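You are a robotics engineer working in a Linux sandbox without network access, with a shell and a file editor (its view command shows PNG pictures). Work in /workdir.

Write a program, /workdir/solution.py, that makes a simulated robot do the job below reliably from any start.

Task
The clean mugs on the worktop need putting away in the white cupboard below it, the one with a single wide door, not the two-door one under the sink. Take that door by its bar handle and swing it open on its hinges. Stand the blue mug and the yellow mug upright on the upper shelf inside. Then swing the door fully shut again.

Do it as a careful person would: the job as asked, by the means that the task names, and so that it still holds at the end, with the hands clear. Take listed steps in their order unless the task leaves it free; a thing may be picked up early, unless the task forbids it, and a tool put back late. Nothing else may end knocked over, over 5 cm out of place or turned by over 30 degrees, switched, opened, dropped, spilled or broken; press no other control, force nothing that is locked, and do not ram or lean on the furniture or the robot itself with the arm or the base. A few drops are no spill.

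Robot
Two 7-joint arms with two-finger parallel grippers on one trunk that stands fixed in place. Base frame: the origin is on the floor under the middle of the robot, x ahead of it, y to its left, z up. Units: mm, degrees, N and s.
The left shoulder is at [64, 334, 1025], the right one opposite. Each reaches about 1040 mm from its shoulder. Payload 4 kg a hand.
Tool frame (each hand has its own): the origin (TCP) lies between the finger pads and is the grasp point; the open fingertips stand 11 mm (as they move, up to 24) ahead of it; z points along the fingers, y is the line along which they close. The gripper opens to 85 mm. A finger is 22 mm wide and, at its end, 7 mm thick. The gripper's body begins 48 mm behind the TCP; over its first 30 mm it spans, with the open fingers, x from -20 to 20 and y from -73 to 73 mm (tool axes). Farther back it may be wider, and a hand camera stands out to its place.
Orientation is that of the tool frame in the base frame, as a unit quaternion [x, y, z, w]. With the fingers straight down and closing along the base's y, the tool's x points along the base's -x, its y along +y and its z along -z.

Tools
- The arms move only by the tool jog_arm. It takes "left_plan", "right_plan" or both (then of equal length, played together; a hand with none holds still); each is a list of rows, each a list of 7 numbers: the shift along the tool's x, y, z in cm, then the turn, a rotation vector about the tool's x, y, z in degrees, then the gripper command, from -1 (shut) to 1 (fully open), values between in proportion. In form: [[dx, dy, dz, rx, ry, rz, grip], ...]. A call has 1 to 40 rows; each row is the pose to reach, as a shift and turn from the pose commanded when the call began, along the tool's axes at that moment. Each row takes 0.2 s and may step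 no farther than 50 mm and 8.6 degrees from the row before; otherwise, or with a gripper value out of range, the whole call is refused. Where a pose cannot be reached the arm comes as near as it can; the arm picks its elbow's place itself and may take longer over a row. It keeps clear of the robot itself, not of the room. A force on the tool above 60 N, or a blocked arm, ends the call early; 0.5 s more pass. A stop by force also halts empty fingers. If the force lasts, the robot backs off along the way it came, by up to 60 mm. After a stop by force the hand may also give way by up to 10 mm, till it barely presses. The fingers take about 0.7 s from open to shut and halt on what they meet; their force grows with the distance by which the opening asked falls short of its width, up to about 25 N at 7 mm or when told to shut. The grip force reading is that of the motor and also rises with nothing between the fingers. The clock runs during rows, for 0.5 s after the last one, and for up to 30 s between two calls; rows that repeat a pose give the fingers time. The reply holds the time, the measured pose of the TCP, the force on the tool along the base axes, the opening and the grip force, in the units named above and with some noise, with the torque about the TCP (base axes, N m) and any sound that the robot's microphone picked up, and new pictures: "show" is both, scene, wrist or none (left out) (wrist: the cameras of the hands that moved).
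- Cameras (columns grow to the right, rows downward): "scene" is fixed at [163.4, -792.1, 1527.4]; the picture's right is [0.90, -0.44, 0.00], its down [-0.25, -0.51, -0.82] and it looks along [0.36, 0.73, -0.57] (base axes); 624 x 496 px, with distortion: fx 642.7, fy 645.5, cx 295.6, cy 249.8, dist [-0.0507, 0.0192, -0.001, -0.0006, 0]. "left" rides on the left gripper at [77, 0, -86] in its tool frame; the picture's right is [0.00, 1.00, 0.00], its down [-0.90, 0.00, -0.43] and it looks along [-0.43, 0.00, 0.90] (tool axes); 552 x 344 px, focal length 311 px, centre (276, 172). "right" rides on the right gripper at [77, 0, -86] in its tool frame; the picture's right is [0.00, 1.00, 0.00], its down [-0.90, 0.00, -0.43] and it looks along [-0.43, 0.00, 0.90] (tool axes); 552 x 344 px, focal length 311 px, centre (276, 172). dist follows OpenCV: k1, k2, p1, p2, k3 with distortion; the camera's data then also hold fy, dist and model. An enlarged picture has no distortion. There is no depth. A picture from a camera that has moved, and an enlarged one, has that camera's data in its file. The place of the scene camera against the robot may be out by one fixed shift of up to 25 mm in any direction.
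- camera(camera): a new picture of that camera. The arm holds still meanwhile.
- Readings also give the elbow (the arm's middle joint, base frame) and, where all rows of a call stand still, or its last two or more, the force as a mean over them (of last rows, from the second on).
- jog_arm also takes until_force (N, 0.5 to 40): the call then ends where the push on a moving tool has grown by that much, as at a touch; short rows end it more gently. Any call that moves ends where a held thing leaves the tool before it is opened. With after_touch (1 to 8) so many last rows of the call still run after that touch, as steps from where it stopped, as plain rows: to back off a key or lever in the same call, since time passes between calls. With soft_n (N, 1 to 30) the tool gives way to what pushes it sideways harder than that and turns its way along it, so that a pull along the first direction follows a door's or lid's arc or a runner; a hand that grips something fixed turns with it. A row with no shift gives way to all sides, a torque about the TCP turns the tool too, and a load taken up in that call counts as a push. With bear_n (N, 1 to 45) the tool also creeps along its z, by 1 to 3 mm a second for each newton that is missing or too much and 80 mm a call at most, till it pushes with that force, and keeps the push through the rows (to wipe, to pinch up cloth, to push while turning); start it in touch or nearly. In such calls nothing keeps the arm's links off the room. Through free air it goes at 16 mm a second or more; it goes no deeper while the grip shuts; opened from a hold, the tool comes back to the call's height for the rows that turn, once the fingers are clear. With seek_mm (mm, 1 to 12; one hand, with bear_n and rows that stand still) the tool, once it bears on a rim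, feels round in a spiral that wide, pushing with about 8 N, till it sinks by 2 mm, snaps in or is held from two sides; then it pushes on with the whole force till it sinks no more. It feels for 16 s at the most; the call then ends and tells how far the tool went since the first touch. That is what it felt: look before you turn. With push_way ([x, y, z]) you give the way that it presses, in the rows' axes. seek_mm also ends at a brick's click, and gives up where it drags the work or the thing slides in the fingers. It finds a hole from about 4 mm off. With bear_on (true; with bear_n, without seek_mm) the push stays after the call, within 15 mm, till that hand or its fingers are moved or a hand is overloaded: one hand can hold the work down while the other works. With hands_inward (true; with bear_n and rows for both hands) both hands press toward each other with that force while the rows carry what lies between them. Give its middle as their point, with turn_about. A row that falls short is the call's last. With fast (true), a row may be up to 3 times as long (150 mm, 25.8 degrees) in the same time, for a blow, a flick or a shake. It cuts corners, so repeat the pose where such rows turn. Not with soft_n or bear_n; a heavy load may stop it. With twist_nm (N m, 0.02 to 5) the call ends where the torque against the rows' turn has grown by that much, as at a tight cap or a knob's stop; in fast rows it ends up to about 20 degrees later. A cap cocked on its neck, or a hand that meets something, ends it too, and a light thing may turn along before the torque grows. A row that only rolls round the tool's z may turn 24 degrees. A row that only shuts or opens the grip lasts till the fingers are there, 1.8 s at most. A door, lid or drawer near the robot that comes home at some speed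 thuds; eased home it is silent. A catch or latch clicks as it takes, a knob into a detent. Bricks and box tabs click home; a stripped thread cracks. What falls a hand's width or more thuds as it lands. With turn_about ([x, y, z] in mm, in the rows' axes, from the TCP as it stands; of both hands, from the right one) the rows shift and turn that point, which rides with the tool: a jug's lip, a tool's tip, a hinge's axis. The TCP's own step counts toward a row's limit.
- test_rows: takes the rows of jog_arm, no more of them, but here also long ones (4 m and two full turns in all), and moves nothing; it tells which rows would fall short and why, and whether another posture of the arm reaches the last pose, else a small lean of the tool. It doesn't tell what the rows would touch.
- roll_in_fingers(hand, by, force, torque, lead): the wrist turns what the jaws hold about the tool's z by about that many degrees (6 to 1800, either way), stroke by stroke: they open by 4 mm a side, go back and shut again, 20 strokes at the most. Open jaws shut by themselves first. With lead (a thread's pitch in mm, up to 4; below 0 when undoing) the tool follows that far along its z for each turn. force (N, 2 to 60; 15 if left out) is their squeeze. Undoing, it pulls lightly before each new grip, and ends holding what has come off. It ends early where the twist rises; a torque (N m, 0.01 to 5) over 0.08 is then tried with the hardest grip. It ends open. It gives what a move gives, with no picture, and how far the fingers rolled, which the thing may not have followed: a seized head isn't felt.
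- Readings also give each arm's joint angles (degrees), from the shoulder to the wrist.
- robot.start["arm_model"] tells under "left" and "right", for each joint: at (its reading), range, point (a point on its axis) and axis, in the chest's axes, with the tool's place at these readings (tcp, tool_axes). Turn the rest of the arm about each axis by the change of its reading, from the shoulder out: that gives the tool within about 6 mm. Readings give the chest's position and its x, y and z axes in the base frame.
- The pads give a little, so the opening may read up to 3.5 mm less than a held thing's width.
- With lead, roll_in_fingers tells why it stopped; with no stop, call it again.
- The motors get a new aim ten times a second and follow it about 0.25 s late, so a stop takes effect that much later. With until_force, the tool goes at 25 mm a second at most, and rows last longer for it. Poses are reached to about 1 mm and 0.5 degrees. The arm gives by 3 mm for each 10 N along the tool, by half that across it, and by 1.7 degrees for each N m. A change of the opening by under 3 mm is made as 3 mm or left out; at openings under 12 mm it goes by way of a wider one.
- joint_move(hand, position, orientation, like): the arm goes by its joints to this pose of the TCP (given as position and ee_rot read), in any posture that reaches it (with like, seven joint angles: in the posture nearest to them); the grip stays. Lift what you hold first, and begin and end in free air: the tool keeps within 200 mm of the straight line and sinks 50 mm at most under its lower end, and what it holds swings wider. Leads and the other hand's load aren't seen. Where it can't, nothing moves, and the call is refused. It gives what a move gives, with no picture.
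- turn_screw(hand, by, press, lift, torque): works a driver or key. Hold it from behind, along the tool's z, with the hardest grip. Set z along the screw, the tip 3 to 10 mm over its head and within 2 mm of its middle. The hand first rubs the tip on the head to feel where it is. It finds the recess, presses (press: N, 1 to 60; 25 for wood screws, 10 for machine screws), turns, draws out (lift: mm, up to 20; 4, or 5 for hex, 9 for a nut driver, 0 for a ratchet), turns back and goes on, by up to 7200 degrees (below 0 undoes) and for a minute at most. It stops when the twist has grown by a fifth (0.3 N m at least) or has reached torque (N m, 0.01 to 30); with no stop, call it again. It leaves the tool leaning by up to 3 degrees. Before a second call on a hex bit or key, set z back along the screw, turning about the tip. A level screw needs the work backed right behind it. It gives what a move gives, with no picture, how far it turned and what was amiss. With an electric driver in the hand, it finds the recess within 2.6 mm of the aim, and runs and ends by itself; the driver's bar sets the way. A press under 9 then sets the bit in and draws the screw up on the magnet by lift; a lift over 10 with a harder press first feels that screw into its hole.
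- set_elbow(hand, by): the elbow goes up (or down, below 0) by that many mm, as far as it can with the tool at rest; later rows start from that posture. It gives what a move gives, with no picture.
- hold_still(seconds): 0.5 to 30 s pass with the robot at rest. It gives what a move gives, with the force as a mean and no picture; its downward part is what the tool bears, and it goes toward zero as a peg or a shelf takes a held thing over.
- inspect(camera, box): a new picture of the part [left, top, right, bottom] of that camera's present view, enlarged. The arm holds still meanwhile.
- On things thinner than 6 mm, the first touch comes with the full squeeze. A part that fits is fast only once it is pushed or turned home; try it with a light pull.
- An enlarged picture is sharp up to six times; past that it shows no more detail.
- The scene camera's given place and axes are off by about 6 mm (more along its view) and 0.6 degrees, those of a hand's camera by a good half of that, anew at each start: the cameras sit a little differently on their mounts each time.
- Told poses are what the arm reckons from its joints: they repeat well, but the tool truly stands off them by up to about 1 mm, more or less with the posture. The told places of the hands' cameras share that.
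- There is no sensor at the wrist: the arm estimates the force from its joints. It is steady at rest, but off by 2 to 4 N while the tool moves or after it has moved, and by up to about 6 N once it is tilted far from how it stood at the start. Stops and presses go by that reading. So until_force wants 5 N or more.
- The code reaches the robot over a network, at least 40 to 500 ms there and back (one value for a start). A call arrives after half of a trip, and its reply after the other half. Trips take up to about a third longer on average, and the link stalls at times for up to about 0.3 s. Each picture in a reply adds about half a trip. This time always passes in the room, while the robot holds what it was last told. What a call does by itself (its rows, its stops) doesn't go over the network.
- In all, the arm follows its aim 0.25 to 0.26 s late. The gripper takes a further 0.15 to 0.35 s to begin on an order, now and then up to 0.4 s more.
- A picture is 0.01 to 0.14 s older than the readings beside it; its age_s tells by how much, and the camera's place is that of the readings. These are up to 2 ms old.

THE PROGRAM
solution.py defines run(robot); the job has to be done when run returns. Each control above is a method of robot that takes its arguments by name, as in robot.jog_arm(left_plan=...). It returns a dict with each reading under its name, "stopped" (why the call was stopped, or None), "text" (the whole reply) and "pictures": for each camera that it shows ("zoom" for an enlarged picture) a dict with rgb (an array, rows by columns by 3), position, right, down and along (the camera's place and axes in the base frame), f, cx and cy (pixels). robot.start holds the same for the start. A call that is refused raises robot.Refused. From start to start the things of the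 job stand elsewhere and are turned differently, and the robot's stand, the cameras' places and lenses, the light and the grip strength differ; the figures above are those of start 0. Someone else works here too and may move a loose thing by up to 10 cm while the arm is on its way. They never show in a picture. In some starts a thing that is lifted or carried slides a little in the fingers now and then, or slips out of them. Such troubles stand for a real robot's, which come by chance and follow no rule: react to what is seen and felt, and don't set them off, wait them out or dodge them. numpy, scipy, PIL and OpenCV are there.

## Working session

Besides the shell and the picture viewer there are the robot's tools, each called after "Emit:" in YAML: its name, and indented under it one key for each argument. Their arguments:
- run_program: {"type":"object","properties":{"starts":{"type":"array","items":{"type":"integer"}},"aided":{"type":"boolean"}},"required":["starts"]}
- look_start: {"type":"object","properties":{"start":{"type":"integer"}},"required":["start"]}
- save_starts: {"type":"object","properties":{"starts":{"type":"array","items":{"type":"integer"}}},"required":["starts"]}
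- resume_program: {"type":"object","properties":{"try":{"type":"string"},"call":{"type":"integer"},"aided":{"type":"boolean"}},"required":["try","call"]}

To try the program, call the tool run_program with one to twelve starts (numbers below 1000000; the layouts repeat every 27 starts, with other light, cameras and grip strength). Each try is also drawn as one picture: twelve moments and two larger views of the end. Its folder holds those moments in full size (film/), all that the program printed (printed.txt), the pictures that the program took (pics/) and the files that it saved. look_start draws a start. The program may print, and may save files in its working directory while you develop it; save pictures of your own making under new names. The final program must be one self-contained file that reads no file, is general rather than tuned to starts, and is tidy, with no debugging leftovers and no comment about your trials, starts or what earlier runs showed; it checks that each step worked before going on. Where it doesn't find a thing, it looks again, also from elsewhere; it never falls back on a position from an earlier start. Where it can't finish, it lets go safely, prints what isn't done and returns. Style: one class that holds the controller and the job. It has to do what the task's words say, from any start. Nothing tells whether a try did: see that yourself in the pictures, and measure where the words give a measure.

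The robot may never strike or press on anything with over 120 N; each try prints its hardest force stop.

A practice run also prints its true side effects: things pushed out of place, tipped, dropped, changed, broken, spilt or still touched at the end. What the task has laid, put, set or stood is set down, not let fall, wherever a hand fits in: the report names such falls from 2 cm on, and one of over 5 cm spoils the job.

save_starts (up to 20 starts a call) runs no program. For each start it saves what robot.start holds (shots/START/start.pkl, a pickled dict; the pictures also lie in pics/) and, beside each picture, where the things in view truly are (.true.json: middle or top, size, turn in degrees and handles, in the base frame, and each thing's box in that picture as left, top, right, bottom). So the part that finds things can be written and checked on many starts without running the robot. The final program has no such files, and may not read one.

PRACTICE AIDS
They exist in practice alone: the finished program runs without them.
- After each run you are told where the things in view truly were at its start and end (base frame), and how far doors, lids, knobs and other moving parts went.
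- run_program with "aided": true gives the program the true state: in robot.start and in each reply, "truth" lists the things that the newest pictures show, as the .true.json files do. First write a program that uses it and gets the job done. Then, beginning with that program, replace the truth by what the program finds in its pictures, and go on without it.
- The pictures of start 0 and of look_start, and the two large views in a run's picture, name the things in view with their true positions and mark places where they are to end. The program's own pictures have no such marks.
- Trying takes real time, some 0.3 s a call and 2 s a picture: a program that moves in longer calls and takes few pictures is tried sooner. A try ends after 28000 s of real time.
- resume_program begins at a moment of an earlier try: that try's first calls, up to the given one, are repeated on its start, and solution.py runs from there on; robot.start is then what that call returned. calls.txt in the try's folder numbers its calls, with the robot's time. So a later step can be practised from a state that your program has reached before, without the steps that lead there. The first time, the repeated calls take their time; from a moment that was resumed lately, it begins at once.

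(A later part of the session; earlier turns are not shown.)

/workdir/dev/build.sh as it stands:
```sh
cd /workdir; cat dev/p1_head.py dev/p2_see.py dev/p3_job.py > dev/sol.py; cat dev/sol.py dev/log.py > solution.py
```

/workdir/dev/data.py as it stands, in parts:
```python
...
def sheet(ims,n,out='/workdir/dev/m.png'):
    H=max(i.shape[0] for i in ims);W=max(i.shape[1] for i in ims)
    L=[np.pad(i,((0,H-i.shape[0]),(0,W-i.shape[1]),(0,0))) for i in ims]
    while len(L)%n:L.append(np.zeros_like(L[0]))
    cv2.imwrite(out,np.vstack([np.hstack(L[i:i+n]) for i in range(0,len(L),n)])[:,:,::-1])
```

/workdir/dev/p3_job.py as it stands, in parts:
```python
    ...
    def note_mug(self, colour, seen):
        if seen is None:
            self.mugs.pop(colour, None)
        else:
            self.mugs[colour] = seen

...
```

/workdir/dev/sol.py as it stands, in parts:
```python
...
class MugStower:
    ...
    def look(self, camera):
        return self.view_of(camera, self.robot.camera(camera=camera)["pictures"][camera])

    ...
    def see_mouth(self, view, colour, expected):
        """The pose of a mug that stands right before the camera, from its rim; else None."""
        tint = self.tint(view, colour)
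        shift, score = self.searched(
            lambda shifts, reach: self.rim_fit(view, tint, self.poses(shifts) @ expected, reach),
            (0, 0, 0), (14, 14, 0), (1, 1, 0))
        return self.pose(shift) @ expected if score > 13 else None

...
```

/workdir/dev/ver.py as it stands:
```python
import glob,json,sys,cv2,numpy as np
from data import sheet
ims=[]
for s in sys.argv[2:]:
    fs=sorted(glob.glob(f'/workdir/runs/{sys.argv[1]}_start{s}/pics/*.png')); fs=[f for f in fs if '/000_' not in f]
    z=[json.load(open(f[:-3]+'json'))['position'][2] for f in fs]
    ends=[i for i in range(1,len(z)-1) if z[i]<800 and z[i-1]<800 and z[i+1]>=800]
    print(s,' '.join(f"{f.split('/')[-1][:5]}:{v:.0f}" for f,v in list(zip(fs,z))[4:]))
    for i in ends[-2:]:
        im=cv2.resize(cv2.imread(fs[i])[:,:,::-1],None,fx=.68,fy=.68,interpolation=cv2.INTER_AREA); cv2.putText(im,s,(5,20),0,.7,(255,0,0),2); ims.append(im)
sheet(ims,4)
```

View /workdir/dev/m.png

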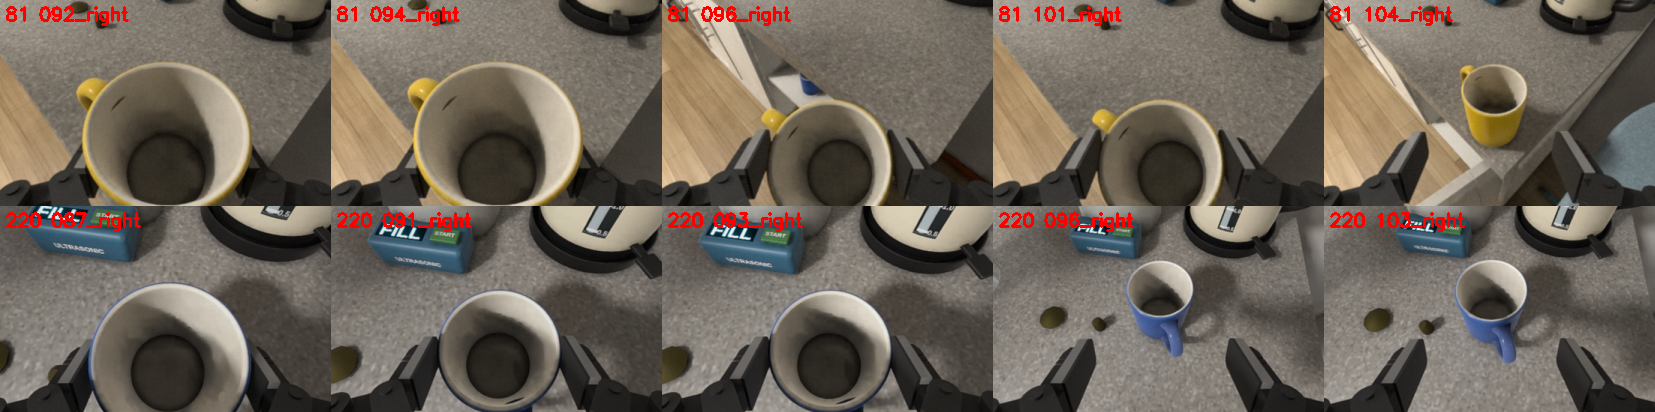

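Emit:
run_program:
  starts: [1000,1001,1004,1008,1012,1013,1014,1016,1020,1021]

```text
start 1000: the program ran to its end; ended at 398 s after 166 calls; force stops 0; side effects: none; picture: runs/018_start1000/film.png
truly, at the start (base frame, mm): laundry counter cupboard door middle [662.0, 295.0, 510.0], turned to 0.0 degrees (shut 0.0, open 94.0); mug middle [762.0, 305.0, 957.0], turned -158.0 degrees; mug middle [969.0, 215.0, 957.0], turned -139.0 degrees; measuring jug middle [592.0, 579.0, 982.0], turned -45.0 degrees; brooch middle [670.0, 444.0, 916.0], turned -135.0 degrees; thimble middle [727.0, 388.0, 921.0], turned -135.0 degrees; ultrasonic cleaner start key middle [842.0, 494.0, 958.0], slid to -0.0 (shut 0.0, open 2.0)
truly, at the end (base frame, mm): laundry counter cupboard door middle [662.0, 295.0, 510.0], turned to -0.0 degrees (shut 0.0, open 94.0); mug middle [827.0, 272.0, 567.0], turned -146.0 degrees; laundry counter cupboard top shelf top [866.0, 498.0, 520.0], turned -45.0 degrees; mug middle [702.0, 451.0, 567.0], turned 21.0 degrees; measuring jug middle [592.0, 579.0, 982.0], turned -45.0 degrees
truly, parts that move: laundry counter cupboard door turns from 0 (shut) to 94 (open) degrees: 0 at the start, 0 to 83 on the way, -0 at the end; ultrasonic cleaner start key slides from 0 (shut) to 2 (open) mm: -0 at the start, -0 to -0 on the way, -0 at the end; right laundry counter sink cupboard door turns from 0 (shut) to 94 (open) degrees: 0 at the start, 0 to 0 on the way, 0 at the end; kettle switch turns from 0 (shut) to 14 (open) degrees: 0 at the start, 0 to 0 on the way, 0 at the end; kettle lid turns from 0 (shut) to 82 (open) degrees: -0 at the start, -0 to -0 on the way, -0 at the end
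Both mugs are on the upper shelf and the door is shut.

start 1001: the program ran to its end; ended at 277 s after 106 calls; force stops 0; side effects: none; picture: runs/018_start1001/film.png
truly, at the start (base frame, mm): laundry counter cupboard door middle [727.0, -10.0, 510.0], turned to 0.0 degrees (shut 0.0, open 94.0); mug middle [742.0, -124.0, 957.0], turned -161.0 degrees; mug middle [894.0, -147.0, 957.0], turned -99.0 degrees; brooch middle [838.0, 90.0, 916.0], turned 180.0 degrees; thimble middle [838.0, 10.0, 921.0], turned 180.0 degrees
truly, at the end (base frame, mm): laundry counter cupboard door middle [727.0, -10.0, 510.0], turned to -0.0 degrees (shut 0.0, open 94.0); iron heat dial middle [240.0, -615.0, 958.0], turned to 0.0 degrees (shut 0.0, open 270.0); iron middle [240.0, -600.0, 955.0], turned -90.0 degrees
truly, parts that move: laundry counter cupboard door turns from 0 (shut) to 94 (open) degrees: 0 at the start, 0 to 64 on the way, -0 at the end; ultrasonic cleaner start key slides from 0 (shut) to 2 (open) mm: -0 at the start, -0 to -0 on the way, -0 at the end; right laundry counter sink cupboard door turns from 0 (shut) to 94 (open) degrees: 0 at the start, 0 to 0 on the way, 0 at the end; kettle switch turns from 0 (shut) to 14 (open) degrees: 0 at the start, 0 to 0 on the way, 0 at the end; kettle lid turns from 0 (shut) to 82 (open) degrees: -0 at the start, -0 to -0 on the way, -0 at the end; iron heat dial turns from 0 (shut) to 270 (open) degrees: 0 at the start, 0 to 0 on the way, 0 at the end
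Both mugs are on the upper shelf and the door is shut.

start 1004: the program ran to its end; ended at 290 s after 109 calls; force stops 0; side effects: none; picture: runs/018_start1004/film.png
truly, at the start (base frame, mm): laundry counter cupboard door middle [777.0, -110.0, 510.0], turned to 0.0 degrees (shut 0.0, open 94.0); mug middle [810.0, -242.0, 957.0], turned -85.0 degrees; mug middle [838.0, -371.0, 957.0], turned -4.0 degrees
truly, at the end (base frame, mm): laundry counter cupboard door middle [777.0, -110.0, 510.0], turned to -0.0 degrees (shut 0.0, open 94.0); iron heat dial middle [290.0, -715.0, 958.0], turned to 0.0 degrees (shut 0.0, open 270.0)
truly, parts that move: laundry counter cupboard door turns from 0 (shut) to 94 (open) degrees: 0 at the start, 0 to 78.7 on the way, -0 at the end; ultrasonic cleaner start key slides from 0 (shut) to 2 (open) mm: -0 at the start, -0 to -0 on the way, -0 at the end; right laundry counter sink cupboard door turns from 0 (shut) to 94 (open) degrees: 0 at the start, 0 to 0 on the way, 0 at the end; kettle switch turns from 0 (shut) to 14 (open) degrees: 0 at the start, 0 to 0 on the way, 0 at the end; kettle lid turns from 0 (shut) to 82 (open) degrees: -0 at the start, -0 to -0 on the way, -0 at the end; iron heat dial turns from 0 (shut) to 270 (open) degrees: 0 at the start, 0 to 0 on the way, 0 at the end
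Both mugs are on the upper shelf and the door is shut.

start 1008: the program ran to its end; ended at 330 s after 126 calls; force stops 0; side effects: none; picture: runs/018_start1008/film.png
truly, at the start (base frame, mm): laundry counter cupboard door middle [777.0, -60.0, 510.0], turned to 0.0 degrees (shut 0.0, open 94.0); mug middle [788.0, -58.0, 957.0], turned 116.0 degrees; mug middle [928.0, -310.0, 957.0], turned -140.0 degrees
truly, at the end (base frame, mm): laundry counter cupboard door middle [777.0, -60.0, 510.0], turned to 0.0 degrees (shut 0.0, open 94.0); iron heat dial middle [290.0, -665.0, 958.0], turned to 0.0 degrees (shut 0.0, open 270.0); iron middle [290.0, -650.0, 955.0], turned -90.0 degrees
truly, parts that move: laundry counter cupboard door turns from 0 (shut) to 94 (open) degrees: 0 at the start, 0 to 78.7 on the way, 0 at the end; ultrasonic cleaner start key slides from 0 (shut) to 2 (open) mm: -0 at the start, -0 to -0 on the way, -0 at the end; right laundry counter sink cupboard door turns from 0 (shut) to 94 (open) degrees: 0 at the start, 0 to 0 on the way, 0 at the end; kettle switch turns from 0 (shut) to 14 (open) degrees: 0 at the start, 0 to 0 on the way, 0 at the end; kettle lid turns from 0 (shut) to 82 (open) degrees: -0 at the start, -0 to -0 on the way, -0 at the end; iron heat dial turns from 0 (shut) to 270 (open) degrees: 0 at the start, 0 to 0 on the way, 0 at the end
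Both mugs are on the upper shelf and the door is shut.

start 1012: the program ran to its end; ended at 609 s after 243 calls; force stops 0; side effects: none; picture: runs/018_start1012/film.png
truly, at the start (base frame, mm): laundry counter cupboard door middle [662.0, 295.0, 510.0], turned to 0.0 degrees (shut 0.0, open 94.0); mug middle [861.0, 96.0, 957.0], turned -135.0 degrees; mug middle [954.0, 203.0, 957.0], turned 139.0 degrees; measuring jug middle [593.0, 578.0, 982.0], turned -45.0 degrees; brooch middle [670.0, 444.0, 916.0], turned -135.0 degrees; thimble middle [727.0, 387.0, 921.0], turned -135.0 degrees
truly, at the end (base frame, mm): laundry counter cupboard door middle [662.0, 295.0, 510.0], turned to -0.0 degrees (shut 0.0, open 94.0); mug middle [924.0, 301.0, 957.0], turned 148.0 degrees; measuring jug middle [593.0, 578.0, 982.0], turned -45.0 degrees
truly, parts that move: laundry counter cupboard door turns from 0 (shut) to 94 (open) degrees: 0 at the start, 0 to 83.3 on the way, -0 at the end; ultrasonic cleaner start key slides from 0 (shut) to 2 (open) mm: -0 at the start, -0 to -0 on the way, -0 at the end; right laundry counter sink cupboard door turns from 0 (shut) to 94 (open) degrees: 0 at the start, 0 to 0 on the way, 0 at the end; kettle switch turns from 0 (shut) to 14 (open) degrees: 0 at the start, 0 to 0 on the way, 0 at the end; kettle lid turns from 0 (shut) to 82 (open) degrees: -0 at the start, -0 to -0 on the way, -0 at the end
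Not done: the yellow mug is not seen on the upper shelf

start 1013: the program ran to its end; ended at 285 s after 107 calls; force stops 0; side effects: none; picture: runs/018_start1013/film.png
truly, at the start (base frame, mm): laundry counter cupboard door middle [727.0, -60.0, 510.0], turned to 0.0 degrees (shut 0.0, open 94.0); mug middle [888.0, -124.0, 957.0], turned 28.0 degrees; mug middle [735.0, -135.0, 957.0], turned 126.0 degrees
truly, at the end (base frame, mm): laundry counter cupboard door middle [727.0, -60.0, 510.0], turned to -0.0 degrees (shut 0.0, open 94.0); iron heat dial middle [240.0, -665.0, 958.0], turned to 0.0 degrees (shut 0.0, open 270.0); iron middle [240.0, -650.0, 955.0], turned -90.0 degrees
truly, parts that move: laundry counter cupboard door turns from 0 (shut) to 94 (open) degrees: 0 at the start, 0 to 63.7 on the way, -0 at the end; ultrasonic cleaner start key slides from 0 (shut) to 2 (open) mm: -0 at the start, -0 to -0 on the way, -0 at the end; right laundry counter sink cupboard door turns from 0 (shut) to 94 (open) degrees: 0 at the start, 0 to 0 on the way, 0 at the end; kettle switch turns from 0 (shut) to 14 (open) degrees: 0 at the start, 0 to 0 on the way, 0 at the end; kettle lid turns from 0 (shut) to 82 (open) degrees: -0 at the start, -0 to -0 on the way, -0 at the end; iron heat dial turns from 0 (shut) to 270 (open) degrees: 0 at the start, 0 to 0 on the way, 0 at the end
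Both mugs are on the upper shelf and the door is shut.

start 1014: the program ran to its end; ended at 335 s after 130 calls; force stops 0; side effects: none; picture: runs/018_start1014/film.png
truly, at the start (base frame, mm): laundry counter cupboard door middle [662.0, 83.0, 510.0], turned to 0.0 degrees (shut 0.0, open 94.0); mug middle [797.0, 115.0, 957.0], turned -102.0 degrees; mug middle [946.0, 13.0, 957.0], turned -95.0 degrees; measuring jug middle [592.0, 366.0, 982.0], turned -45.0 degrees; brooch middle [670.0, 232.0, 916.0], turned -135.0 degrees
truly, at the end (base frame, mm): laundry counter cupboard door middle [662.0, 83.0, 510.0], turned to -0.0 degrees (shut 0.0, open 94.0); mug middle [820.0, 62.0, 567.0], turned -132.0 degrees; laundry counter cupboard top shelf top [866.0, 286.0, 520.0], turned -45.0 degrees; mug middle [690.0, 242.0, 567.0], turned 19.0 degrees; measuring jug middle [592.0, 366.0, 982.0], turned -45.0 degrees
truly, parts that move: laundry counter cupboard door turns from 0 (shut) to 94 (open) degrees: 0 at the start, 0 to 82.9 on the way, -0 at the end; ultrasonic cleaner start key slides from 0 (shut) to 2 (open) mm: -0 at the start, -0 to -0 on the way, -0 at the end; right laundry counter sink cupboard door turns from 0 (shut) to 94 (open) degrees: 0 at the start, 0 to 0 on the way, 0 at the end; kettle switch turns from 0 (shut) to 14 (open) degrees: 0 at the start, 0 to 0 on the way, 0 at the end; kettle lid turns from 0 (shut) to 82 (open) degrees: -0 at the start, -0 to -0 on the way, -0 at the end
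Both mugs are on the upper shelf and the door is shut.

start 1016: the program ran to its end; ended at 273 s after 109 calls; force stops 0; side effects: none; picture: runs/018_start1016/film.png
truly, at the start (base frame, mm): laundry counter cupboard door middle [662.0, 154.0, 510.0], turned to 0.0 degrees (shut 0.0, open 94.0); mug middle [795.0, 170.0, 957.0], turned 60.0 degrees; mug middle [891.0, 4.0, 957.0], turned 46.0 degrees; measuring jug middle [593.0, 437.0, 982.0], turned -45.0 degrees
truly, at the end (base frame, mm): laundry counter cupboard door middle [662.0, 154.0, 510.0], turned to -0.0 degrees (shut 0.0, open 94.0); mug middle [844.0, 162.0, 567.0], turned 50.0 degrees; laundry counter cupboard top shelf top [866.0, 357.0, 520.0], turned -45.0 degrees; measuring jug middle [593.0, 437.0, 982.0], turned -45.0 degrees
truly, parts that move: laundry counter cupboard door turns from 0 (shut) to 94 (open) degrees: 0 at the start, 0 to 83.2 on the way, -0 at the end; ultrasonic cleaner start key slides from 0 (shut) to 2 (open) mm: -0 at the start, -0 to -0 on the way, -0 at the end; right laundry counter sink cupboard door turns from 0 (shut) to 94 (open) degrees: 0 at the start, 0 to 0 on the way, 0 at the end; kettle switch turns from 0 (shut) to 14 (open) degrees: 0 at the start, 0 to 0 on the way, 0 at the end; kettle lid turns from 0 (shut) to 82 (open) degrees: -0 at the start, -0 to -0 on the way, -0 at the end
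Both mugs are on the upper shelf and the door is shut.

start 1020: the program ran to its end; ended at 510 s after 197 calls; force stops 0; side effects: none; picture: runs/018_start1020/film.png
truly, at the start (base frame, mm): laundry counter cupboard door middle [727.0, -10.0, 510.0], turned to 0.0 degrees (shut 0.0, open 94.0); mug middle [745.0, -74.0, 957.0], turned 134.0 degrees; mug middle [919.0, -288.0, 957.0], turned -92.0 degrees; iron middle [240.0, -600.0, 955.0], turned -90.0 degrees
truly, at the end (base frame, mm): laundry counter cupboard door middle [727.0, -10.0, 510.0], turned to -0.0 degrees (shut 0.0, open 94.0); iron heat dial middle [240.0, -615.0, 958.0], turned to 0.0 degrees (shut 0.0, open 270.0); iron middle [240.0, -600.0, 955.0], turned -90.0 degrees
truly, parts that move: laundry counter cupboard door turns from 0 (shut) to 94 (open) degrees: 0 at the start, 0 to 64.5 on the way, -0 at the end; ultrasonic cleaner start key slides from 0 (shut) to 2 (open) mm: -0 at the start, -0 to -0 on the way, -0 at the end; right laundry counter sink cupboard door turns from 0 (shut) to 94 (open) degrees: 0 at the start, 0 to 0 on the way, 0 at the end; kettle switch turns from 0 (shut) to 14 (open) degrees: 0 at the start, 0 to 0 on the way, 0 at the end; kettle lid turns from 0 (shut) to 82 (open) degrees: -0 at the start, -0 to -0 on the way, -0 at the end; iron heat dial turns from 0 (shut) to 270 (open) degrees: 0 at the start, 0 to 0 on the way, 0 at the end
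Both mugs are on the upper shelf and the door is shut.

start 1021: the program ran to its end; ended at 324 s after 126 calls; force stops 0; side effects: none; picture: runs/018_start1021/film.png
truly, at the start (base frame, mm): laundry counter cupboard door middle [662.0, 224.0, 510.0], turned to 0.0 degrees (shut 0.0, open 94.0); mug middle [843.0, 190.0, 957.0], turned 60.0 degrees; mug middle [974.0, 149.0, 957.0], turned -137.0 degrees; measuring jug middle [592.0, 508.0, 982.0], turned -45.0 degrees; brooch middle [670.0, 373.0, 916.0], turned -135.0 degrees; thimble middle [727.0, 317.0, 921.0], turned -135.0 degrees
truly, at the end (base frame, mm): laundry counter cupboard door middle [662.0, 224.0, 510.0], turned to -0.0 degrees (shut 0.0, open 94.0); mug middle [852.0, 227.0, 567.0], turned 50.0 degrees; laundry counter cupboard top shelf top [866.0, 428.0, 520.0], turned -45.0 degrees; mug middle [698.0, 368.0, 567.0], turned -17.0 degrees; measuring jug middle [592.0, 508.0, 982.0], turned -45.0 degrees
truly, parts that move: laundry counter cupboard door turns from 0 (shut) to 94 (open) degrees: 0 at the start, 0 to 83 on the way, -0 at the end; ultrasonic cleaner start key slides from 0 (shut) to 2 (open) mm: -0 at the start, -0 to -0 on the way, -0 at the end; right laundry counter sink cupboard door turns from 0 (shut) to 94 (open) degrees: 0 at the start, 0 to 0 on the way, 0 at the end; kettle switch turns from 0 (shut) to 14 (open) degrees: 0 at the start, 0 to 0 on the way, 0 at the end; kettle lid turns from 0 (shut) to 82 (open) degrees: -0 at the start, -0 to -0 on the way, -0 at the end
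Both mugs are on the upper shelf and the door is shut.
```

```bash
cd /workdir/dev; python ver.py 018 1000 1001 1004 1008 1012 1013 1014 1016 1020 1021 | sed -E 's/_[lr]//g'; cmp ../solution.py final_v17.py && echo unchanged
```

```text
1000 044:1304 051:1180 053:1136 056:1098 059:1120 061:1120 064:1120 066:1089 068:754 071:750 073:711 077:779 083:1168 086:1131 088:1103 091:1122 094:1122 097:1177 104:1169 106:1131 108:1102 112:1123 114:1122 117:1177 123:1190 126:1149 128:1114 142:1194 149:1148 151:1112 153:1083 156:1110 158:1113 160:1110 163:1080 165:738 167:733 169:694 173:746 179:977 195:954 197:955
1001 041:1304 048:1180 050:1136 053:1098 056:1116 058:1121 061:1119 063:1089 066:754 068:749 070:713 074:780 081:1148 084:1110 086:1083 089:1116 092:1107 094:1111 096:1080 098:737 101:734 103:692 106:746 113:973 129:954 131:955
1004 044:1304 051:1148 053:1109 056:1084 059:1114 061:1113 064:1110 066:1082 069:732 071:730 073:692 077:745 084:1147 086:1111 088:1081 092:1110 094:1111 096:1111 098:1080 101:736 103:729 105:690 109:746 116:963 133:955 135:954
1008 044:1304 051:1147 053:1110 056:1081 059:1111 061:1113 064:1113 067:1166 074:1148 076:1110 078:1081 082:1111 084:1111 086:1080 089:733 091:729 093:691 097:744 103:1179 105:1136 108:1097 111:1116 113:1120 115:1119 117:1089 120:751 122:745 124:709 128:777 134:971 150:955 153:954
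1012 044:1304 051:1181 053:1136 056:1097 059:1121 061:1116 064:1121 066:1088 069:751 071:747 073:710 077:778 083:1180 088:1304 094:1181 097:1136 099:1098 104:1304 110:1180 112:1136 114:1097 119:1304 125:1180 127:1136 129:1097 134:1304 139:1180 142:1136 144:1097 148:1304 154:1180 156:1136 159:1097 163:1304 169:1203 171:1152 173:1108 177:1304 183:1204 185:1152 187:1107 192:1304 197:1204 199:1152 201:1107 206:1304 211:1203 214:1151 216:1107 220:1304 226:1204 228:1152 230:1107 234:1304 240:1203 242:1152 244:1106 248:1304 254:1203 256:1152 258:1106 263:975 279:953 281:953
1013 042:1304 049:1147 051:1110 054:1081 057:1110 059:1112 062:1109 064:1081 067:735 069:729 071:693 075:743 082:1147 084:1110 086:1081 090:1110 092:1110 094:1110 096:1079 099:734 101:728 103:690 107:743 114:972 129:954 131:955
1014 044:803 049:1303 056:1180 058:1135 061:1098 064:1123 067:1116 069:1119 071:1088 074:756 076:750 078:708 082:781 090:1190 092:1149 094:1114 104:1182 110:1147 112:1110 114:1082 118:1111 120:1112 122:1110 124:1081 126:738 129:733 131:692 134:750 141:972 157:955 160:954
1016 043:1304 050:1148 052:1111 055:1081 058:1111 061:1110 063:1110 065:1082 068:738 070:731 072:691 076:747 083:1148 085:1110 087:1082 091:1112 093:1109 095:1112 098:1081 100:737 102:732 105:691 108:746 115:972 132:953 134:956
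1020 041:1303 048:1180 050:1136 053:1097 056:1120 058:1120 061:1118 063:1089 066:754 068:749 071:706 074:781 082:1147 084:1111 086:1080 092:1304 098:1147 100:1110 102:1080 107:1304 113:1148 115:1110 117:1081 122:1304 128:1146 130:1110 132:1081 137:1304 142:1147 145:1111 147:1081 151:1304 157:1147 159:1111 161:1081 165:1304 171:1147 173:1110 175:1081 180:1304 185:1147 187:1111 190:1082 193:1110 195:1112 197:1110 199:1079 201:738 203:734 206:691 209:748 215:972 230:954 232:955
1021 043:1303 050:1148 052:1111 055:1082 058:1112 061:1112 063:1109 065:1081 068:736 070:731 073:692 076:746 083:1189 085:1148 087:1114 097:1198 103:1147 106:1111 108:1082 111:1110 113:1112 116:1110 118:1082 120:737 123:732 125:697 128:747 135:976 151:954 154:954
unchanged
```

View /workdir/dev/m.png

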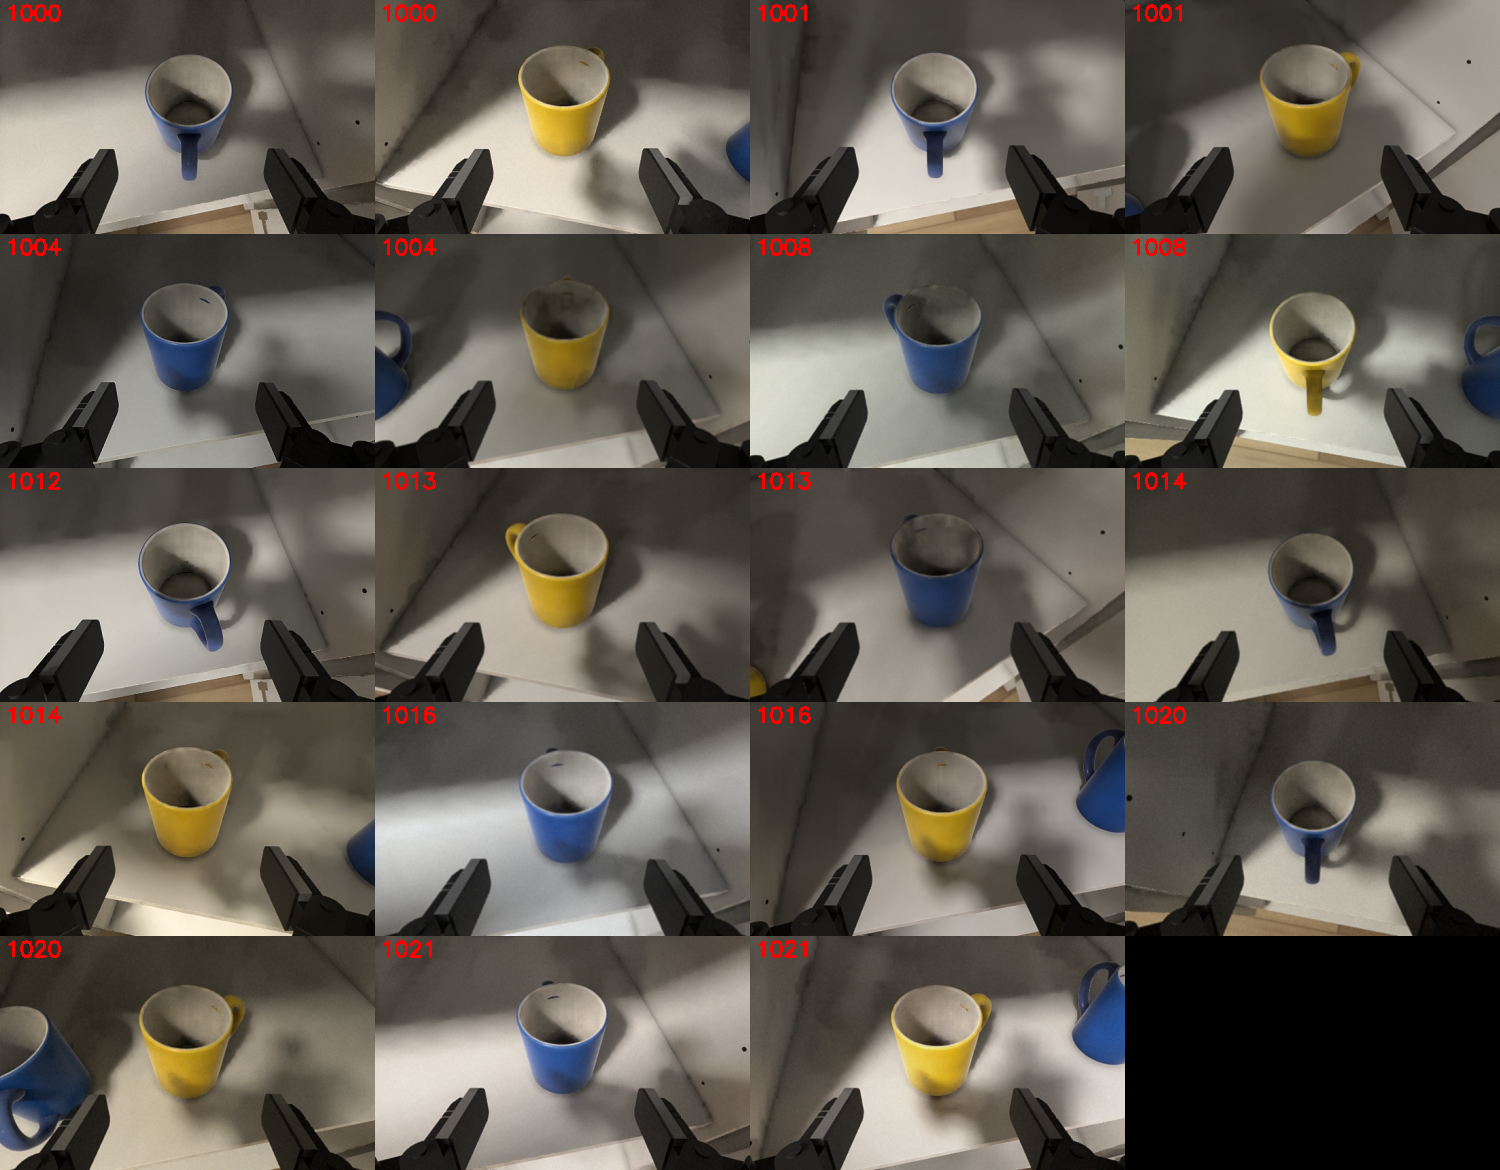

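```bash
cd /workdir/dev; python - <<'E'
import cv2,glob
from data import sheet
ims=[]
for s,ns in ((1012,('097','099','171','173')),(1020,('084','086','102','190'))):
    for n in ns:
        im=cv2.resize(cv2.imread(glob.glob(f'/workdir/runs/018_start{s}/pics/{n}_*.png')[0])[:,:,::-1],None,fx=.7,fy=.7,interpolation=cv2.INTER_AREA); cv2.putText(im,f'{s} {n}',(5,20),0,.6,(255,0,0),2); ims.append(im)
sheet(ims,4)
E
grep -n -A14 'def close_in' p3_job.py
```

```text
385:    def close_in(self, plan):
386-        """Bring the open fingers round the mug, steering by its rim. Tells whether they got there."""
387-        hand, colour = plan.hand, plan.colour
388-        self.opening[hand] = plan.grasp.opening
389-        for distance, pace in ((60, 15.0), (0, 8.0), (0, 4.0)):
390-            mug = self.mugs[colour]
391-            grasp = self.pose(mug[:3, 3] - plan.mug[:3, 3]) @ plan.grasp.pose
392-            stopped = self.glide(hand, [self.backed_off(grasp, distance)], pace, until_force=10)
393-            seen = None if stopped else self.see_mouth(self.look(hand), colour, mug)
394-            self.note_mug(colour, seen)
395-            if seen is None:
396-                return False
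397-            if distance == 0 and np.linalg.norm(seen[:3, 3] - mug[:3, 3]) < 5:
398-                return True
399-        return False
```

View /workdir/dev/m.png

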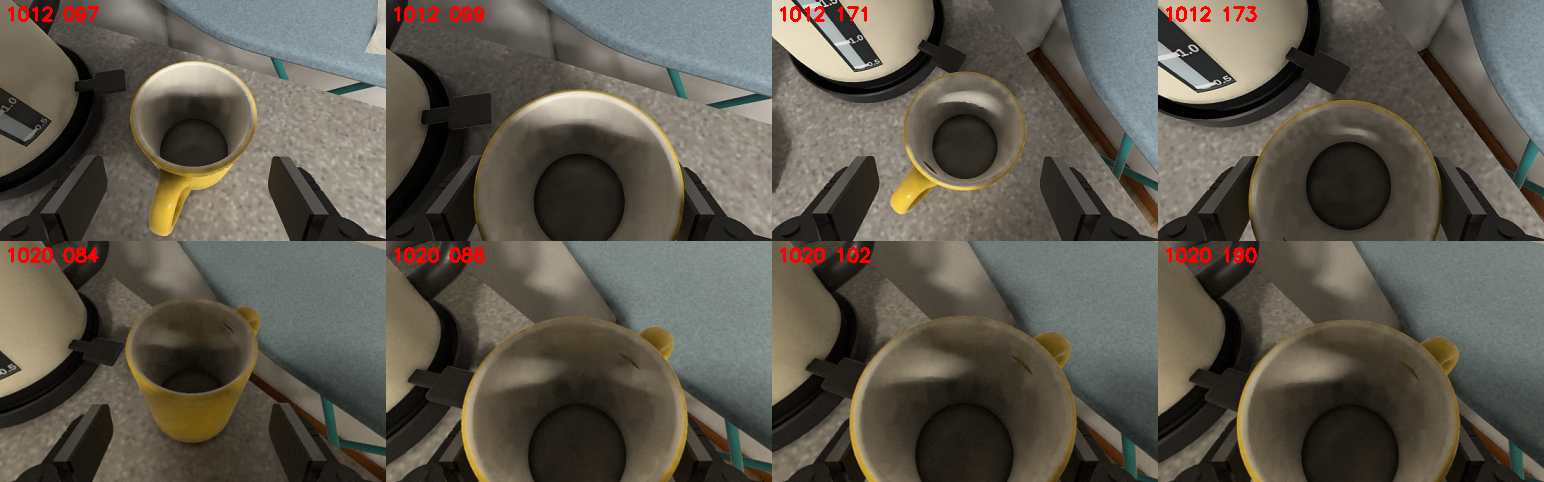

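```bash
cd /workdir/dev; python - <<'E'
s=open('p3_job.py').read()
a='''            seen = None if stopped else self.see_mouth(self.look(hand), colour, mug)
            self.note_mug(colour, seen)
'''
b='''            seen = None if stopped else self.see_mouth(self.look(hand), colour, mug)
            if seen is None and distance == 0 and not stopped:
                return True     # from so close the rim can be too faint; the grip's width will tell
            self.note_mug(colour, seen)
'''
assert s.count(a)==1
open('p3_job.py','w').write(s.replace(a,b))
E
sh build.sh; cd /workdir; cp dev/sol.py solution.py; python -c "import solution" && diff dev/final_v17.py solution.py
```

```text
1092a1093,1094
>             if seen is None and distance == 0 and not stopped:
>                 return True     # from so close the rim can be too faint; the grip's width will tell
```

Emit:
run_program:
  starts: [1012,2011,2019,2001,2005,2008,2016,2018,2023,2024,2022]

```text
start 1012: the program ran to its end; ended at 397 s after 147 calls; force stops 0; side effects: none; picture: runs/019_start1012/film.png
truly, at the start (base frame, mm): laundry counter cupboard door middle [662.0, 295.0, 510.0], turned to 0.0 degrees (shut 0.0, open 94.0); mug middle [861.0, 96.0, 957.0], turned -135.0 degrees; mug middle [954.0, 203.0, 957.0], turned 139.0 degrees; measuring jug middle [593.0, 578.0, 982.0], turned -45.0 degrees; brooch middle [670.0, 444.0, 916.0], turned -135.0 degrees; thimble middle [727.0, 387.0, 921.0], turned -135.0 degrees
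truly, at the end (base frame, mm): laundry counter cupboard door middle [662.0, 295.0, 510.0], turned to -0.0 degrees (shut 0.0, open 94.0); mug middle [776.0, 322.0, 567.0], turned -107.0 degrees; laundry counter cupboard top shelf top [866.0, 498.0, 520.0], turned -45.0 degrees; mug middle [662.0, 434.0, 567.0], turned -143.0 degrees; measuring jug middle [593.0, 578.0, 982.0], turned -45.0 degrees
truly, parts that move: laundry counter cupboard door turns from 0 (shut) to 94 (open) degrees: 0 at the start, 0 to 83.3 on the way, -0 at the end; ultrasonic cleaner start key slides from 0 (shut) to 2 (open) mm: -0 at the start, -0 to -0 on the way, -0 at the end; right laundry counter sink cupboard door turns from 0 (shut) to 94 (open) degrees: 0 at the start, 0 to 0 on the way, 0 at the end; kettle switch turns from 0 (shut) to 14 (open) degrees: 0 at the start, 0 to 0 on the way, 0 at the end; kettle lid turns from 0 (shut) to 82 (open) degrees: -0 at the start, -0 to -0 on the way, -0 at the end
Both mugs are on the upper shelf and the door is shut.

start 2011: the program ran to its end; ended at 277 s after 109 calls; force stops 0; side effects: none; picture: runs/019_start2011/film.png
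truly, at the start (base frame, mm): laundry counter cupboard door middle [662.0, 295.0, 510.0], turned to 0.0 degrees (shut 0.0, open 94.0); mug middle [861.0, 96.0, 957.0], turned -135.0 degrees; mug middle [954.0, 203.0, 957.0], turned 139.0 degrees; brooch middle [670.0, 444.0, 916.0], turned -135.0 degrees; measuring jug middle [593.0, 578.0, 982.0], turned -45.0 degrees; thimble middle [727.0, 387.0, 921.0], turned -135.0 degrees
truly, at the end (base frame, mm): laundry counter cupboard door middle [662.0, 295.0, 510.0], turned to -0.0 degrees (shut 0.0, open 94.0); mug middle [821.0, 276.0, 567.0], turned -130.0 degrees; laundry counter cupboard top shelf top [866.0, 498.0, 520.0], turned -45.0 degrees; mug middle [713.0, 384.0, 567.0], turned -136.0 degrees; measuring jug middle [593.0, 578.0, 982.0], turned -45.0 degrees
truly, parts that move: laundry counter cupboard door turns from 0 (shut) to 94 (open) degrees: 0 at the start, 0 to 82.8 on the way, -0 at the end; ultrasonic cleaner start key slides from 0 (shut) to 2 (open) mm: -0 at the start, -0 to -0 on the way, -0 at the end; right laundry counter sink cupboard door turns from 0 (shut) to 94 (open) degrees: 0 at the start, 0 to 0 on the way, 0 at the end; kettle switch turns from 0 (shut) to 14 (open) degrees: 0 at the start, 0 to 0 on the way, 0 at the end; kettle lid turns from 0 (shut) to 82 (open) degrees: -0 at the start, -0 to -0 on the way, -0 at the end
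Both mugs are on the upper shelf and the door is shut.

start 2019: the program ran to its end; ended at 318 s after 123 calls; force stops 0; side effects: none; picture: runs/019_start2019/film.png
truly, at the start (base frame, mm): laundry counter cupboard door middle [727.0, -10.0, 510.0], turned to 0.0 degrees (shut 0.0, open 94.0); mug middle [745.0, -74.0, 957.0], turned 134.0 degrees; mug middle [919.0, -288.0, 957.0], turned -92.0 degrees
truly, at the end (base frame, mm): laundry counter cupboard door middle [727.0, -10.0, 510.0], turned to -0.0 degrees (shut 0.0, open 94.0); iron heat dial middle [240.0, -615.0, 958.0], turned to 0.0 degrees (shut 0.0, open 270.0); iron middle [240.0, -600.0, 955.0], turned -90.0 degrees
truly, parts that move: laundry counter cupboard door turns from 0 (shut) to 94 (open) degrees: 0 at the start, 0 to 64.3 on the way, -0 at the end; ultrasonic cleaner start key slides from 0 (shut) to 2 (open) mm: -0 at the start, -0 to -0 on the way, -0 at the end; right laundry counter sink cupboard door turns from 0 (shut) to 94 (open) degrees: 0 at the start, 0 to 0 on the way, 0 at the end; kettle switch turns from 0 (shut) to 14 (open) degrees: 0 at the start, 0 to 0 on the way, 0 at the end; kettle lid turns from 0 (shut) to 82 (open) degrees: -0 at the start, -0 to -0 on the way, -0 at the end; iron heat dial turns from 0 (shut) to 270 (open) degrees: 0 at the start, 0 to 0 on the way, 0 at the end
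Both mugs are on the upper shelf and the door is shut.

start 2001: the program ran to its end; ended at 296 s after 109 calls; force stops 0; side effects: none; picture: runs/019_start2001/film.png
truly, at the start (base frame, mm): laundry counter cupboard door middle [662.0, 224.0, 510.0], turned to 0.0 degrees (shut 0.0, open 94.0); mug middle [846.0, 275.0, 957.0], turned -27.0 degrees; mug middle [960.0, 141.0, 957.0], turned -153.0 degrees; measuring jug middle [592.0, 508.0, 982.0], turned -45.0 degrees; brooch middle [670.0, 373.0, 916.0], turned -135.0 degrees; thimble middle [727.0, 317.0, 921.0], turned -135.0 degrees
truly, at the end (base frame, mm): laundry counter cupboard door middle [662.0, 224.0, 510.0], turned to -0.0 degrees (shut 0.0, open 94.0); mug middle [862.0, 211.0, 567.0], turned -2.0 degrees; laundry counter cupboard top shelf top [866.0, 428.0, 520.0], turned -45.0 degrees; mug middle [734.0, 300.0, 567.0], turned -103.0 degrees; measuring jug middle [592.0, 508.0, 982.0], turned -45.0 degrees
truly, parts that move: laundry counter cupboard door turns from 0 (shut) to 94 (open) degrees: 0 at the start, 0 to 82.7 on the way, -0 at the end; ultrasonic cleaner start key slides from 0 (shut) to 2 (open) mm: -0 at the start, -0 to -0 on the way, -0 at the end; right laundry counter sink cupboard door turns from 0 (shut) to 94 (open) degrees: 0 at the start, 0 to 0 on the way, 0 at the end; kettle lid turns from 0 (shut) to 82 (open) degrees: -0 at the start, -0 to -0 on the way, -0 at the end; kettle switch turns from 0 (shut) to 14 (open) degrees: 0 at the start, 0 to 0 on the way, 0 at the end
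Both mugs are on the upper shelf and the door is shut.

start 2005: the program ran to its end; ended at 275 s after 107 calls; force stops 0; side effects: none; picture: runs/019_start2005/film.png
truly, at the start (base frame, mm): laundry counter cupboard door middle [662.0, 295.0, 510.0], turned to 0.0 degrees (shut 0.0, open 94.0); mug middle [872.0, 101.0, 957.0], turned 47.0 degrees; mug middle [962.0, 217.0, 957.0], turned -143.0 degrees; measuring jug middle [592.0, 579.0, 982.0], turned -45.0 degrees; brooch middle [670.0, 444.0, 916.0], turned -135.0 degrees; thimble middle [727.0, 388.0, 921.0], turned -135.0 degrees
truly, at the end (base frame, mm): laundry counter cupboard door middle [662.0, 295.0, 510.0], turned to 0.0 degrees (shut 0.0, open 94.0); mug middle [849.0, 300.0, 567.0], turned 48.0 degrees; laundry counter cupboard top shelf top [866.0, 498.0, 520.0], turned -45.0 degrees; mug middle [672.0, 428.0, 567.0], turned -104.0 degrees; measuring jug middle [592.0, 579.0, 982.0], turned -45.0 degrees
truly, parts that move: laundry counter cupboard door turns from 0 (shut) to 94 (open) degrees: 0 at the start, 0 to 83 on the way, 0 at the end; ultrasonic cleaner start key slides from 0 (shut) to 2 (open) mm: -0 at the start, -0 to -0 on the way, -0 at the end; right laundry counter sink cupboard door turns from 0 (shut) to 94 (open) degrees: 0 at the start, 0 to 0 on the way, 0 at the end; kettle switch turns from 0 (shut) to 14 (open) degrees: 0 at the start, 0 to 0 on the way, 0 at the end; kettle lid turns from 0 (shut) to 82 (open) degrees: -0 at the start, -0 to -0 on the way, -0 at the end
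Both mugs are on the upper shelf and the door is shut.

start 2008: the program ran to its end; ended at 287 s after 109 calls; force stops 0; side effects: none; picture: runs/019_start2008/film.png
truly, at the start (base frame, mm): laundry counter cupboard door middle [777.0, -10.0, 510.0], turned to 0.0 degrees (shut 0.0, open 94.0); mug middle [850.0, -85.0, 957.0], turned 90.0 degrees; mug middle [874.0, -224.0, 957.0], turned 140.0 degrees; iron heat dial middle [290.0, -615.0, 958.0], turned to 0.0 degrees (shut 0.0, open 270.0)
truly, at the end (base frame, mm): laundry counter cupboard door middle [777.0, -10.0, 510.0], turned to -0.0 degrees (shut 0.0, open 94.0); iron heat dial middle [290.0, -615.0, 958.0], turned to 0.0 degrees (shut 0.0, open 270.0); iron middle [290.0, -600.0, 955.0], turned -90.0 degrees
truly, parts that move: laundry counter cupboard door turns from 0 (shut) to 94 (open) degrees: 0 at the start, 0 to 79.1 on the way, -0 at the end; iron heat dial turns from 0 (shut) to 270 (open) degrees: 0 at the start, 0 to 0 on the way, 0 at the end; ultrasonic cleaner start key slides from 0 (shut) to 2 (open) mm: -0 at the start, -0 to -0 on the way, -0 at the end; right laundry counter sink cupboard door turns from 0 (shut) to 94 (open) degrees: 0 at the start, 0 to 0 on the way, 0 at the end; kettle switch turns from 0 (shut) to 14 (open) degrees: 0 at the start, 0 to 0 on the way, 0 at the end; kettle lid turns from 0 (shut) to 82 (open) degrees: -0 at the start, -0 to -0 on the way, -0 at the end
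Both mugs are on the upper shelf and the door is shut.

start 2016: the program ran to its end; ended at 318 s after 109 calls; force stops 0; side effects: none; picture: runs/019_start2016/film.png
truly, at the start (base frame, mm): laundry counter cupboard door middle [777.0, -60.0, 510.0], turned to 0.0 degrees (shut 0.0, open 94.0); mug middle [857.0, -190.0, 957.0], turned 23.0 degrees; mug middle [864.0, -336.0, 957.0], turned -83.0 degrees
truly, at the end (base frame, mm): laundry counter cupboard door middle [777.0, -60.0, 510.0], turned to -0.0 degrees (shut 0.0, open 94.0); iron heat dial middle [290.0, -665.0, 958.0], turned to 0.0 degrees (shut 0.0, open 270.0); iron middle [290.0, -650.0, 955.0], turned -90.0 degrees
truly, parts that move: laundry counter cupboard door turns from 0 (shut) to 94 (open) degrees: 0 at the start, 0 to 79.3 on the way, -0 at the end; ultrasonic cleaner start key slides from 0 (shut) to 2 (open) mm: -0 at the start, -0 to -0 on the way, -0 at the end; right laundry counter sink cupboard door turns from 0 (shut) to 94 (open) degrees: 0 at the start, 0 to 0 on the way, 0 at the end; kettle switch turns from 0 (shut) to 14 (open) degrees: 0 at the start, 0 to 0 on the way, 0 at the end; kettle lid turns from 0 (shut) to 82 (open) degrees: -0 at the start, -0 to -0 on the way, -0 at the end; iron heat dial turns from 0 (shut) to 270 (open) degrees: 0 at the start, 0 to 0 on the way, 0 at the end
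Both mugs are on the upper shelf and the door is shut.

start 2018: the program ran to its end; ended at 315 s after 128 calls; force stops 0; side effects: none; picture: runs/019_start2018/film.png
truly, at the start (base frame, mm): laundry counter cupboard door middle [777.0, -110.0, 510.0], turned to 0.0 degrees (shut 0.0, open 94.0); mug middle [885.0, -197.0, 957.0], turned 20.0 degrees; mug middle [928.0, -360.0, 957.0], turned -140.0 degrees
truly, at the end (base frame, mm): laundry counter cupboard door middle [777.0, -110.0, 510.0], turned to -0.0 degrees (shut 0.0, open 94.0); iron heat dial middle [290.0, -715.0, 958.0], turned to 0.0 degrees (shut 0.0, open 270.0)
truly, parts that move: laundry counter cupboard door turns from 0 (shut) to 94 (open) degrees: 0 at the start, 0 to 78.6 on the way, -0 at the end; ultrasonic cleaner start key slides from 0 (shut) to 2 (open) mm: -0 at the start, -0 to -0 on the way, -0 at the end; right laundry counter sink cupboard door turns from 0 (shut) to 94 (open) degrees: 0 at the start, 0 to 0 on the way, 0 at the end; kettle switch turns from 0 (shut) to 14 (open) degrees: 0 at the start, 0 to 0 on the way, 0 at the end; kettle lid turns from 0 (shut) to 82 (open) degrees: -0 at the start, -0 to -0 on the way, -0 at the end; iron heat dial turns from 0 (shut) to 270 (open) degrees: 0 at the start, 0 to 0 on the way, 0 at the end
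Both mugs are on the upper shelf and the door is shut.

start 2023: the program ran to its end; ended at 326 s after 137 calls; force stops 0; side effects: none; picture: runs/019_start2023/film.png
truly, at the start (base frame, mm): laundry counter cupboard door middle [733.0, 83.0, 510.0], turned to 0.0 degrees (shut 0.0, open 94.0); mug middle [812.0, 72.0, 957.0], turned -138.0 degrees; mug middle [871.0, 210.0, 957.0], turned 135.0 degrees; measuring jug middle [663.0, 366.0, 982.0], turned -45.0 degrees
truly, at the end (base frame, mm): laundry counter cupboard door middle [733.0, 83.0, 510.0], turned to 0.0 degrees (shut 0.0, open 94.0); mug middle [858.0, 146.0, 567.0], turned 70.0 degrees
truly, parts that move: laundry counter cupboard door turns from 0 (shut) to 94 (open) degrees: 0 at the start, 0 to 82.3 on the way, 0 at the end; right laundry counter sink cupboard door turns from 0 (shut) to 94 (open) degrees: 0 at the start, 0 to 0 on the way, 0 at the end; ultrasonic cleaner start key slides from 0 (shut) to 2 (open) mm: -0 at the start, -0 to -0 on the way, -0 at the end; kettle switch turns from 0 (shut) to 14 (open) degrees: 0 at the start, 0 to 0 on the way, 0 at the end; kettle lid turns from 0 (shut) to 82 (open) degrees: -0 at the start, -0 to -0 on the way, -0 at the end
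Both mugs are on the upper shelf and the door is shut.

start 2024: the program ran to its end; ended at 275 s after 107 calls; force stops 0; side effects: none; picture: runs/019_start2024/film.png
truly, at the start (base frame, mm): laundry counter cupboard door middle [662.0, 154.0, 510.0], turned to 0.0 degrees (shut 0.0, open 94.0); mug middle [720.0, 118.0, 957.0], turned -60.0 degrees; mug middle [865.0, -37.0, 957.0], turned 30.0 degrees; measuring jug middle [592.0, 437.0, 982.0], turned -45.0 degrees
truly, at the end (base frame, mm): laundry counter cupboard door middle [662.0, 154.0, 510.0], turned to -0.0 degrees (shut 0.0, open 94.0); mug middle [698.0, 304.0, 567.0], turned 1.0 degrees; laundry counter cupboard top shelf top [866.0, 357.0, 520.0], turned -45.0 degrees; mug middle [803.0, 204.0, 567.0], turned 20.0 degrees; measuring jug middle [592.0, 437.0, 982.0], turned -45.0 degrees
truly, parts that move: laundry counter cupboard door turns from 0 (shut) to 94 (open) degrees: 0 at the start, 0 to 82.5 on the way, -0 at the end; ultrasonic cleaner start key slides from 0 (shut) to 2 (open) mm: -0 at the start, -0 to -0 on the way, -0 at the end; right laundry counter sink cupboard door turns from 0 (shut) to 94 (open) degrees: 0 at the start, 0 to 0 on the way, 0 at the end; kettle switch turns from 0 (shut) to 14 (open) degrees: 0 at the start, 0 to 0 on the way, 0 at the end
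Both mugs are on the upper shelf and the door is shut.

start 2022: the program ran to its end; ended at 328 s after 130 calls; force stops 0; side effects: none; picture: runs/019_start2022/film.png
truly, at the start (base frame, mm): laundry counter cupboard door middle [662.0, 154.0, 510.0], turned to 0.0 degrees (shut 0.0, open 94.0); mug middle [825.0, 177.0, 957.0], turned -3.0 degrees; mug middle [957.0, 79.0, 957.0], turned -144.0 degrees; measuring jug middle [593.0, 437.0, 982.0], turned -45.0 degrees; brooch middle [670.0, 303.0, 916.0], turned -135.0 degrees; thimble middle [727.0, 246.0, 921.0], turned -135.0 degrees
truly, at the end (base frame, mm): laundry counter cupboard door middle [662.0, 154.0, 510.0], turned to 0.0 degrees (shut 0.0, open 94.0); mug middle [614.0, 342.0, 567.0], turned -124.0 degrees; measuring jug middle [593.0, 437.0, 982.0], turned -45.0 degrees
truly, parts that move: laundry counter cupboard door turns from 0 (shut) to 94 (open) degrees: 0 at the start, 0 to 83.4 on the way, 0 at the end; ultrasonic cleaner start key slides from 0 (shut) to 2 (open) mm: -0 at the start, -0 to -0 on the way, -0 at the end; right laundry counter sink cupboard door turns from 0 (shut) to 94 (open) degrees: 0 at the start, 0 to 0 on the way, 0 at the end; kettle switch turns from 0 (shut) to 14 (open) degrees: 0 at the start, 0 to 0 on the way, 0 at the end; kettle lid turns from 0 (shut) to 82 (open) degrees: -0 at the start, -0 to -0 on the way, -0 at the end
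Both mugs are on the upper shelf and the door is shut.
```

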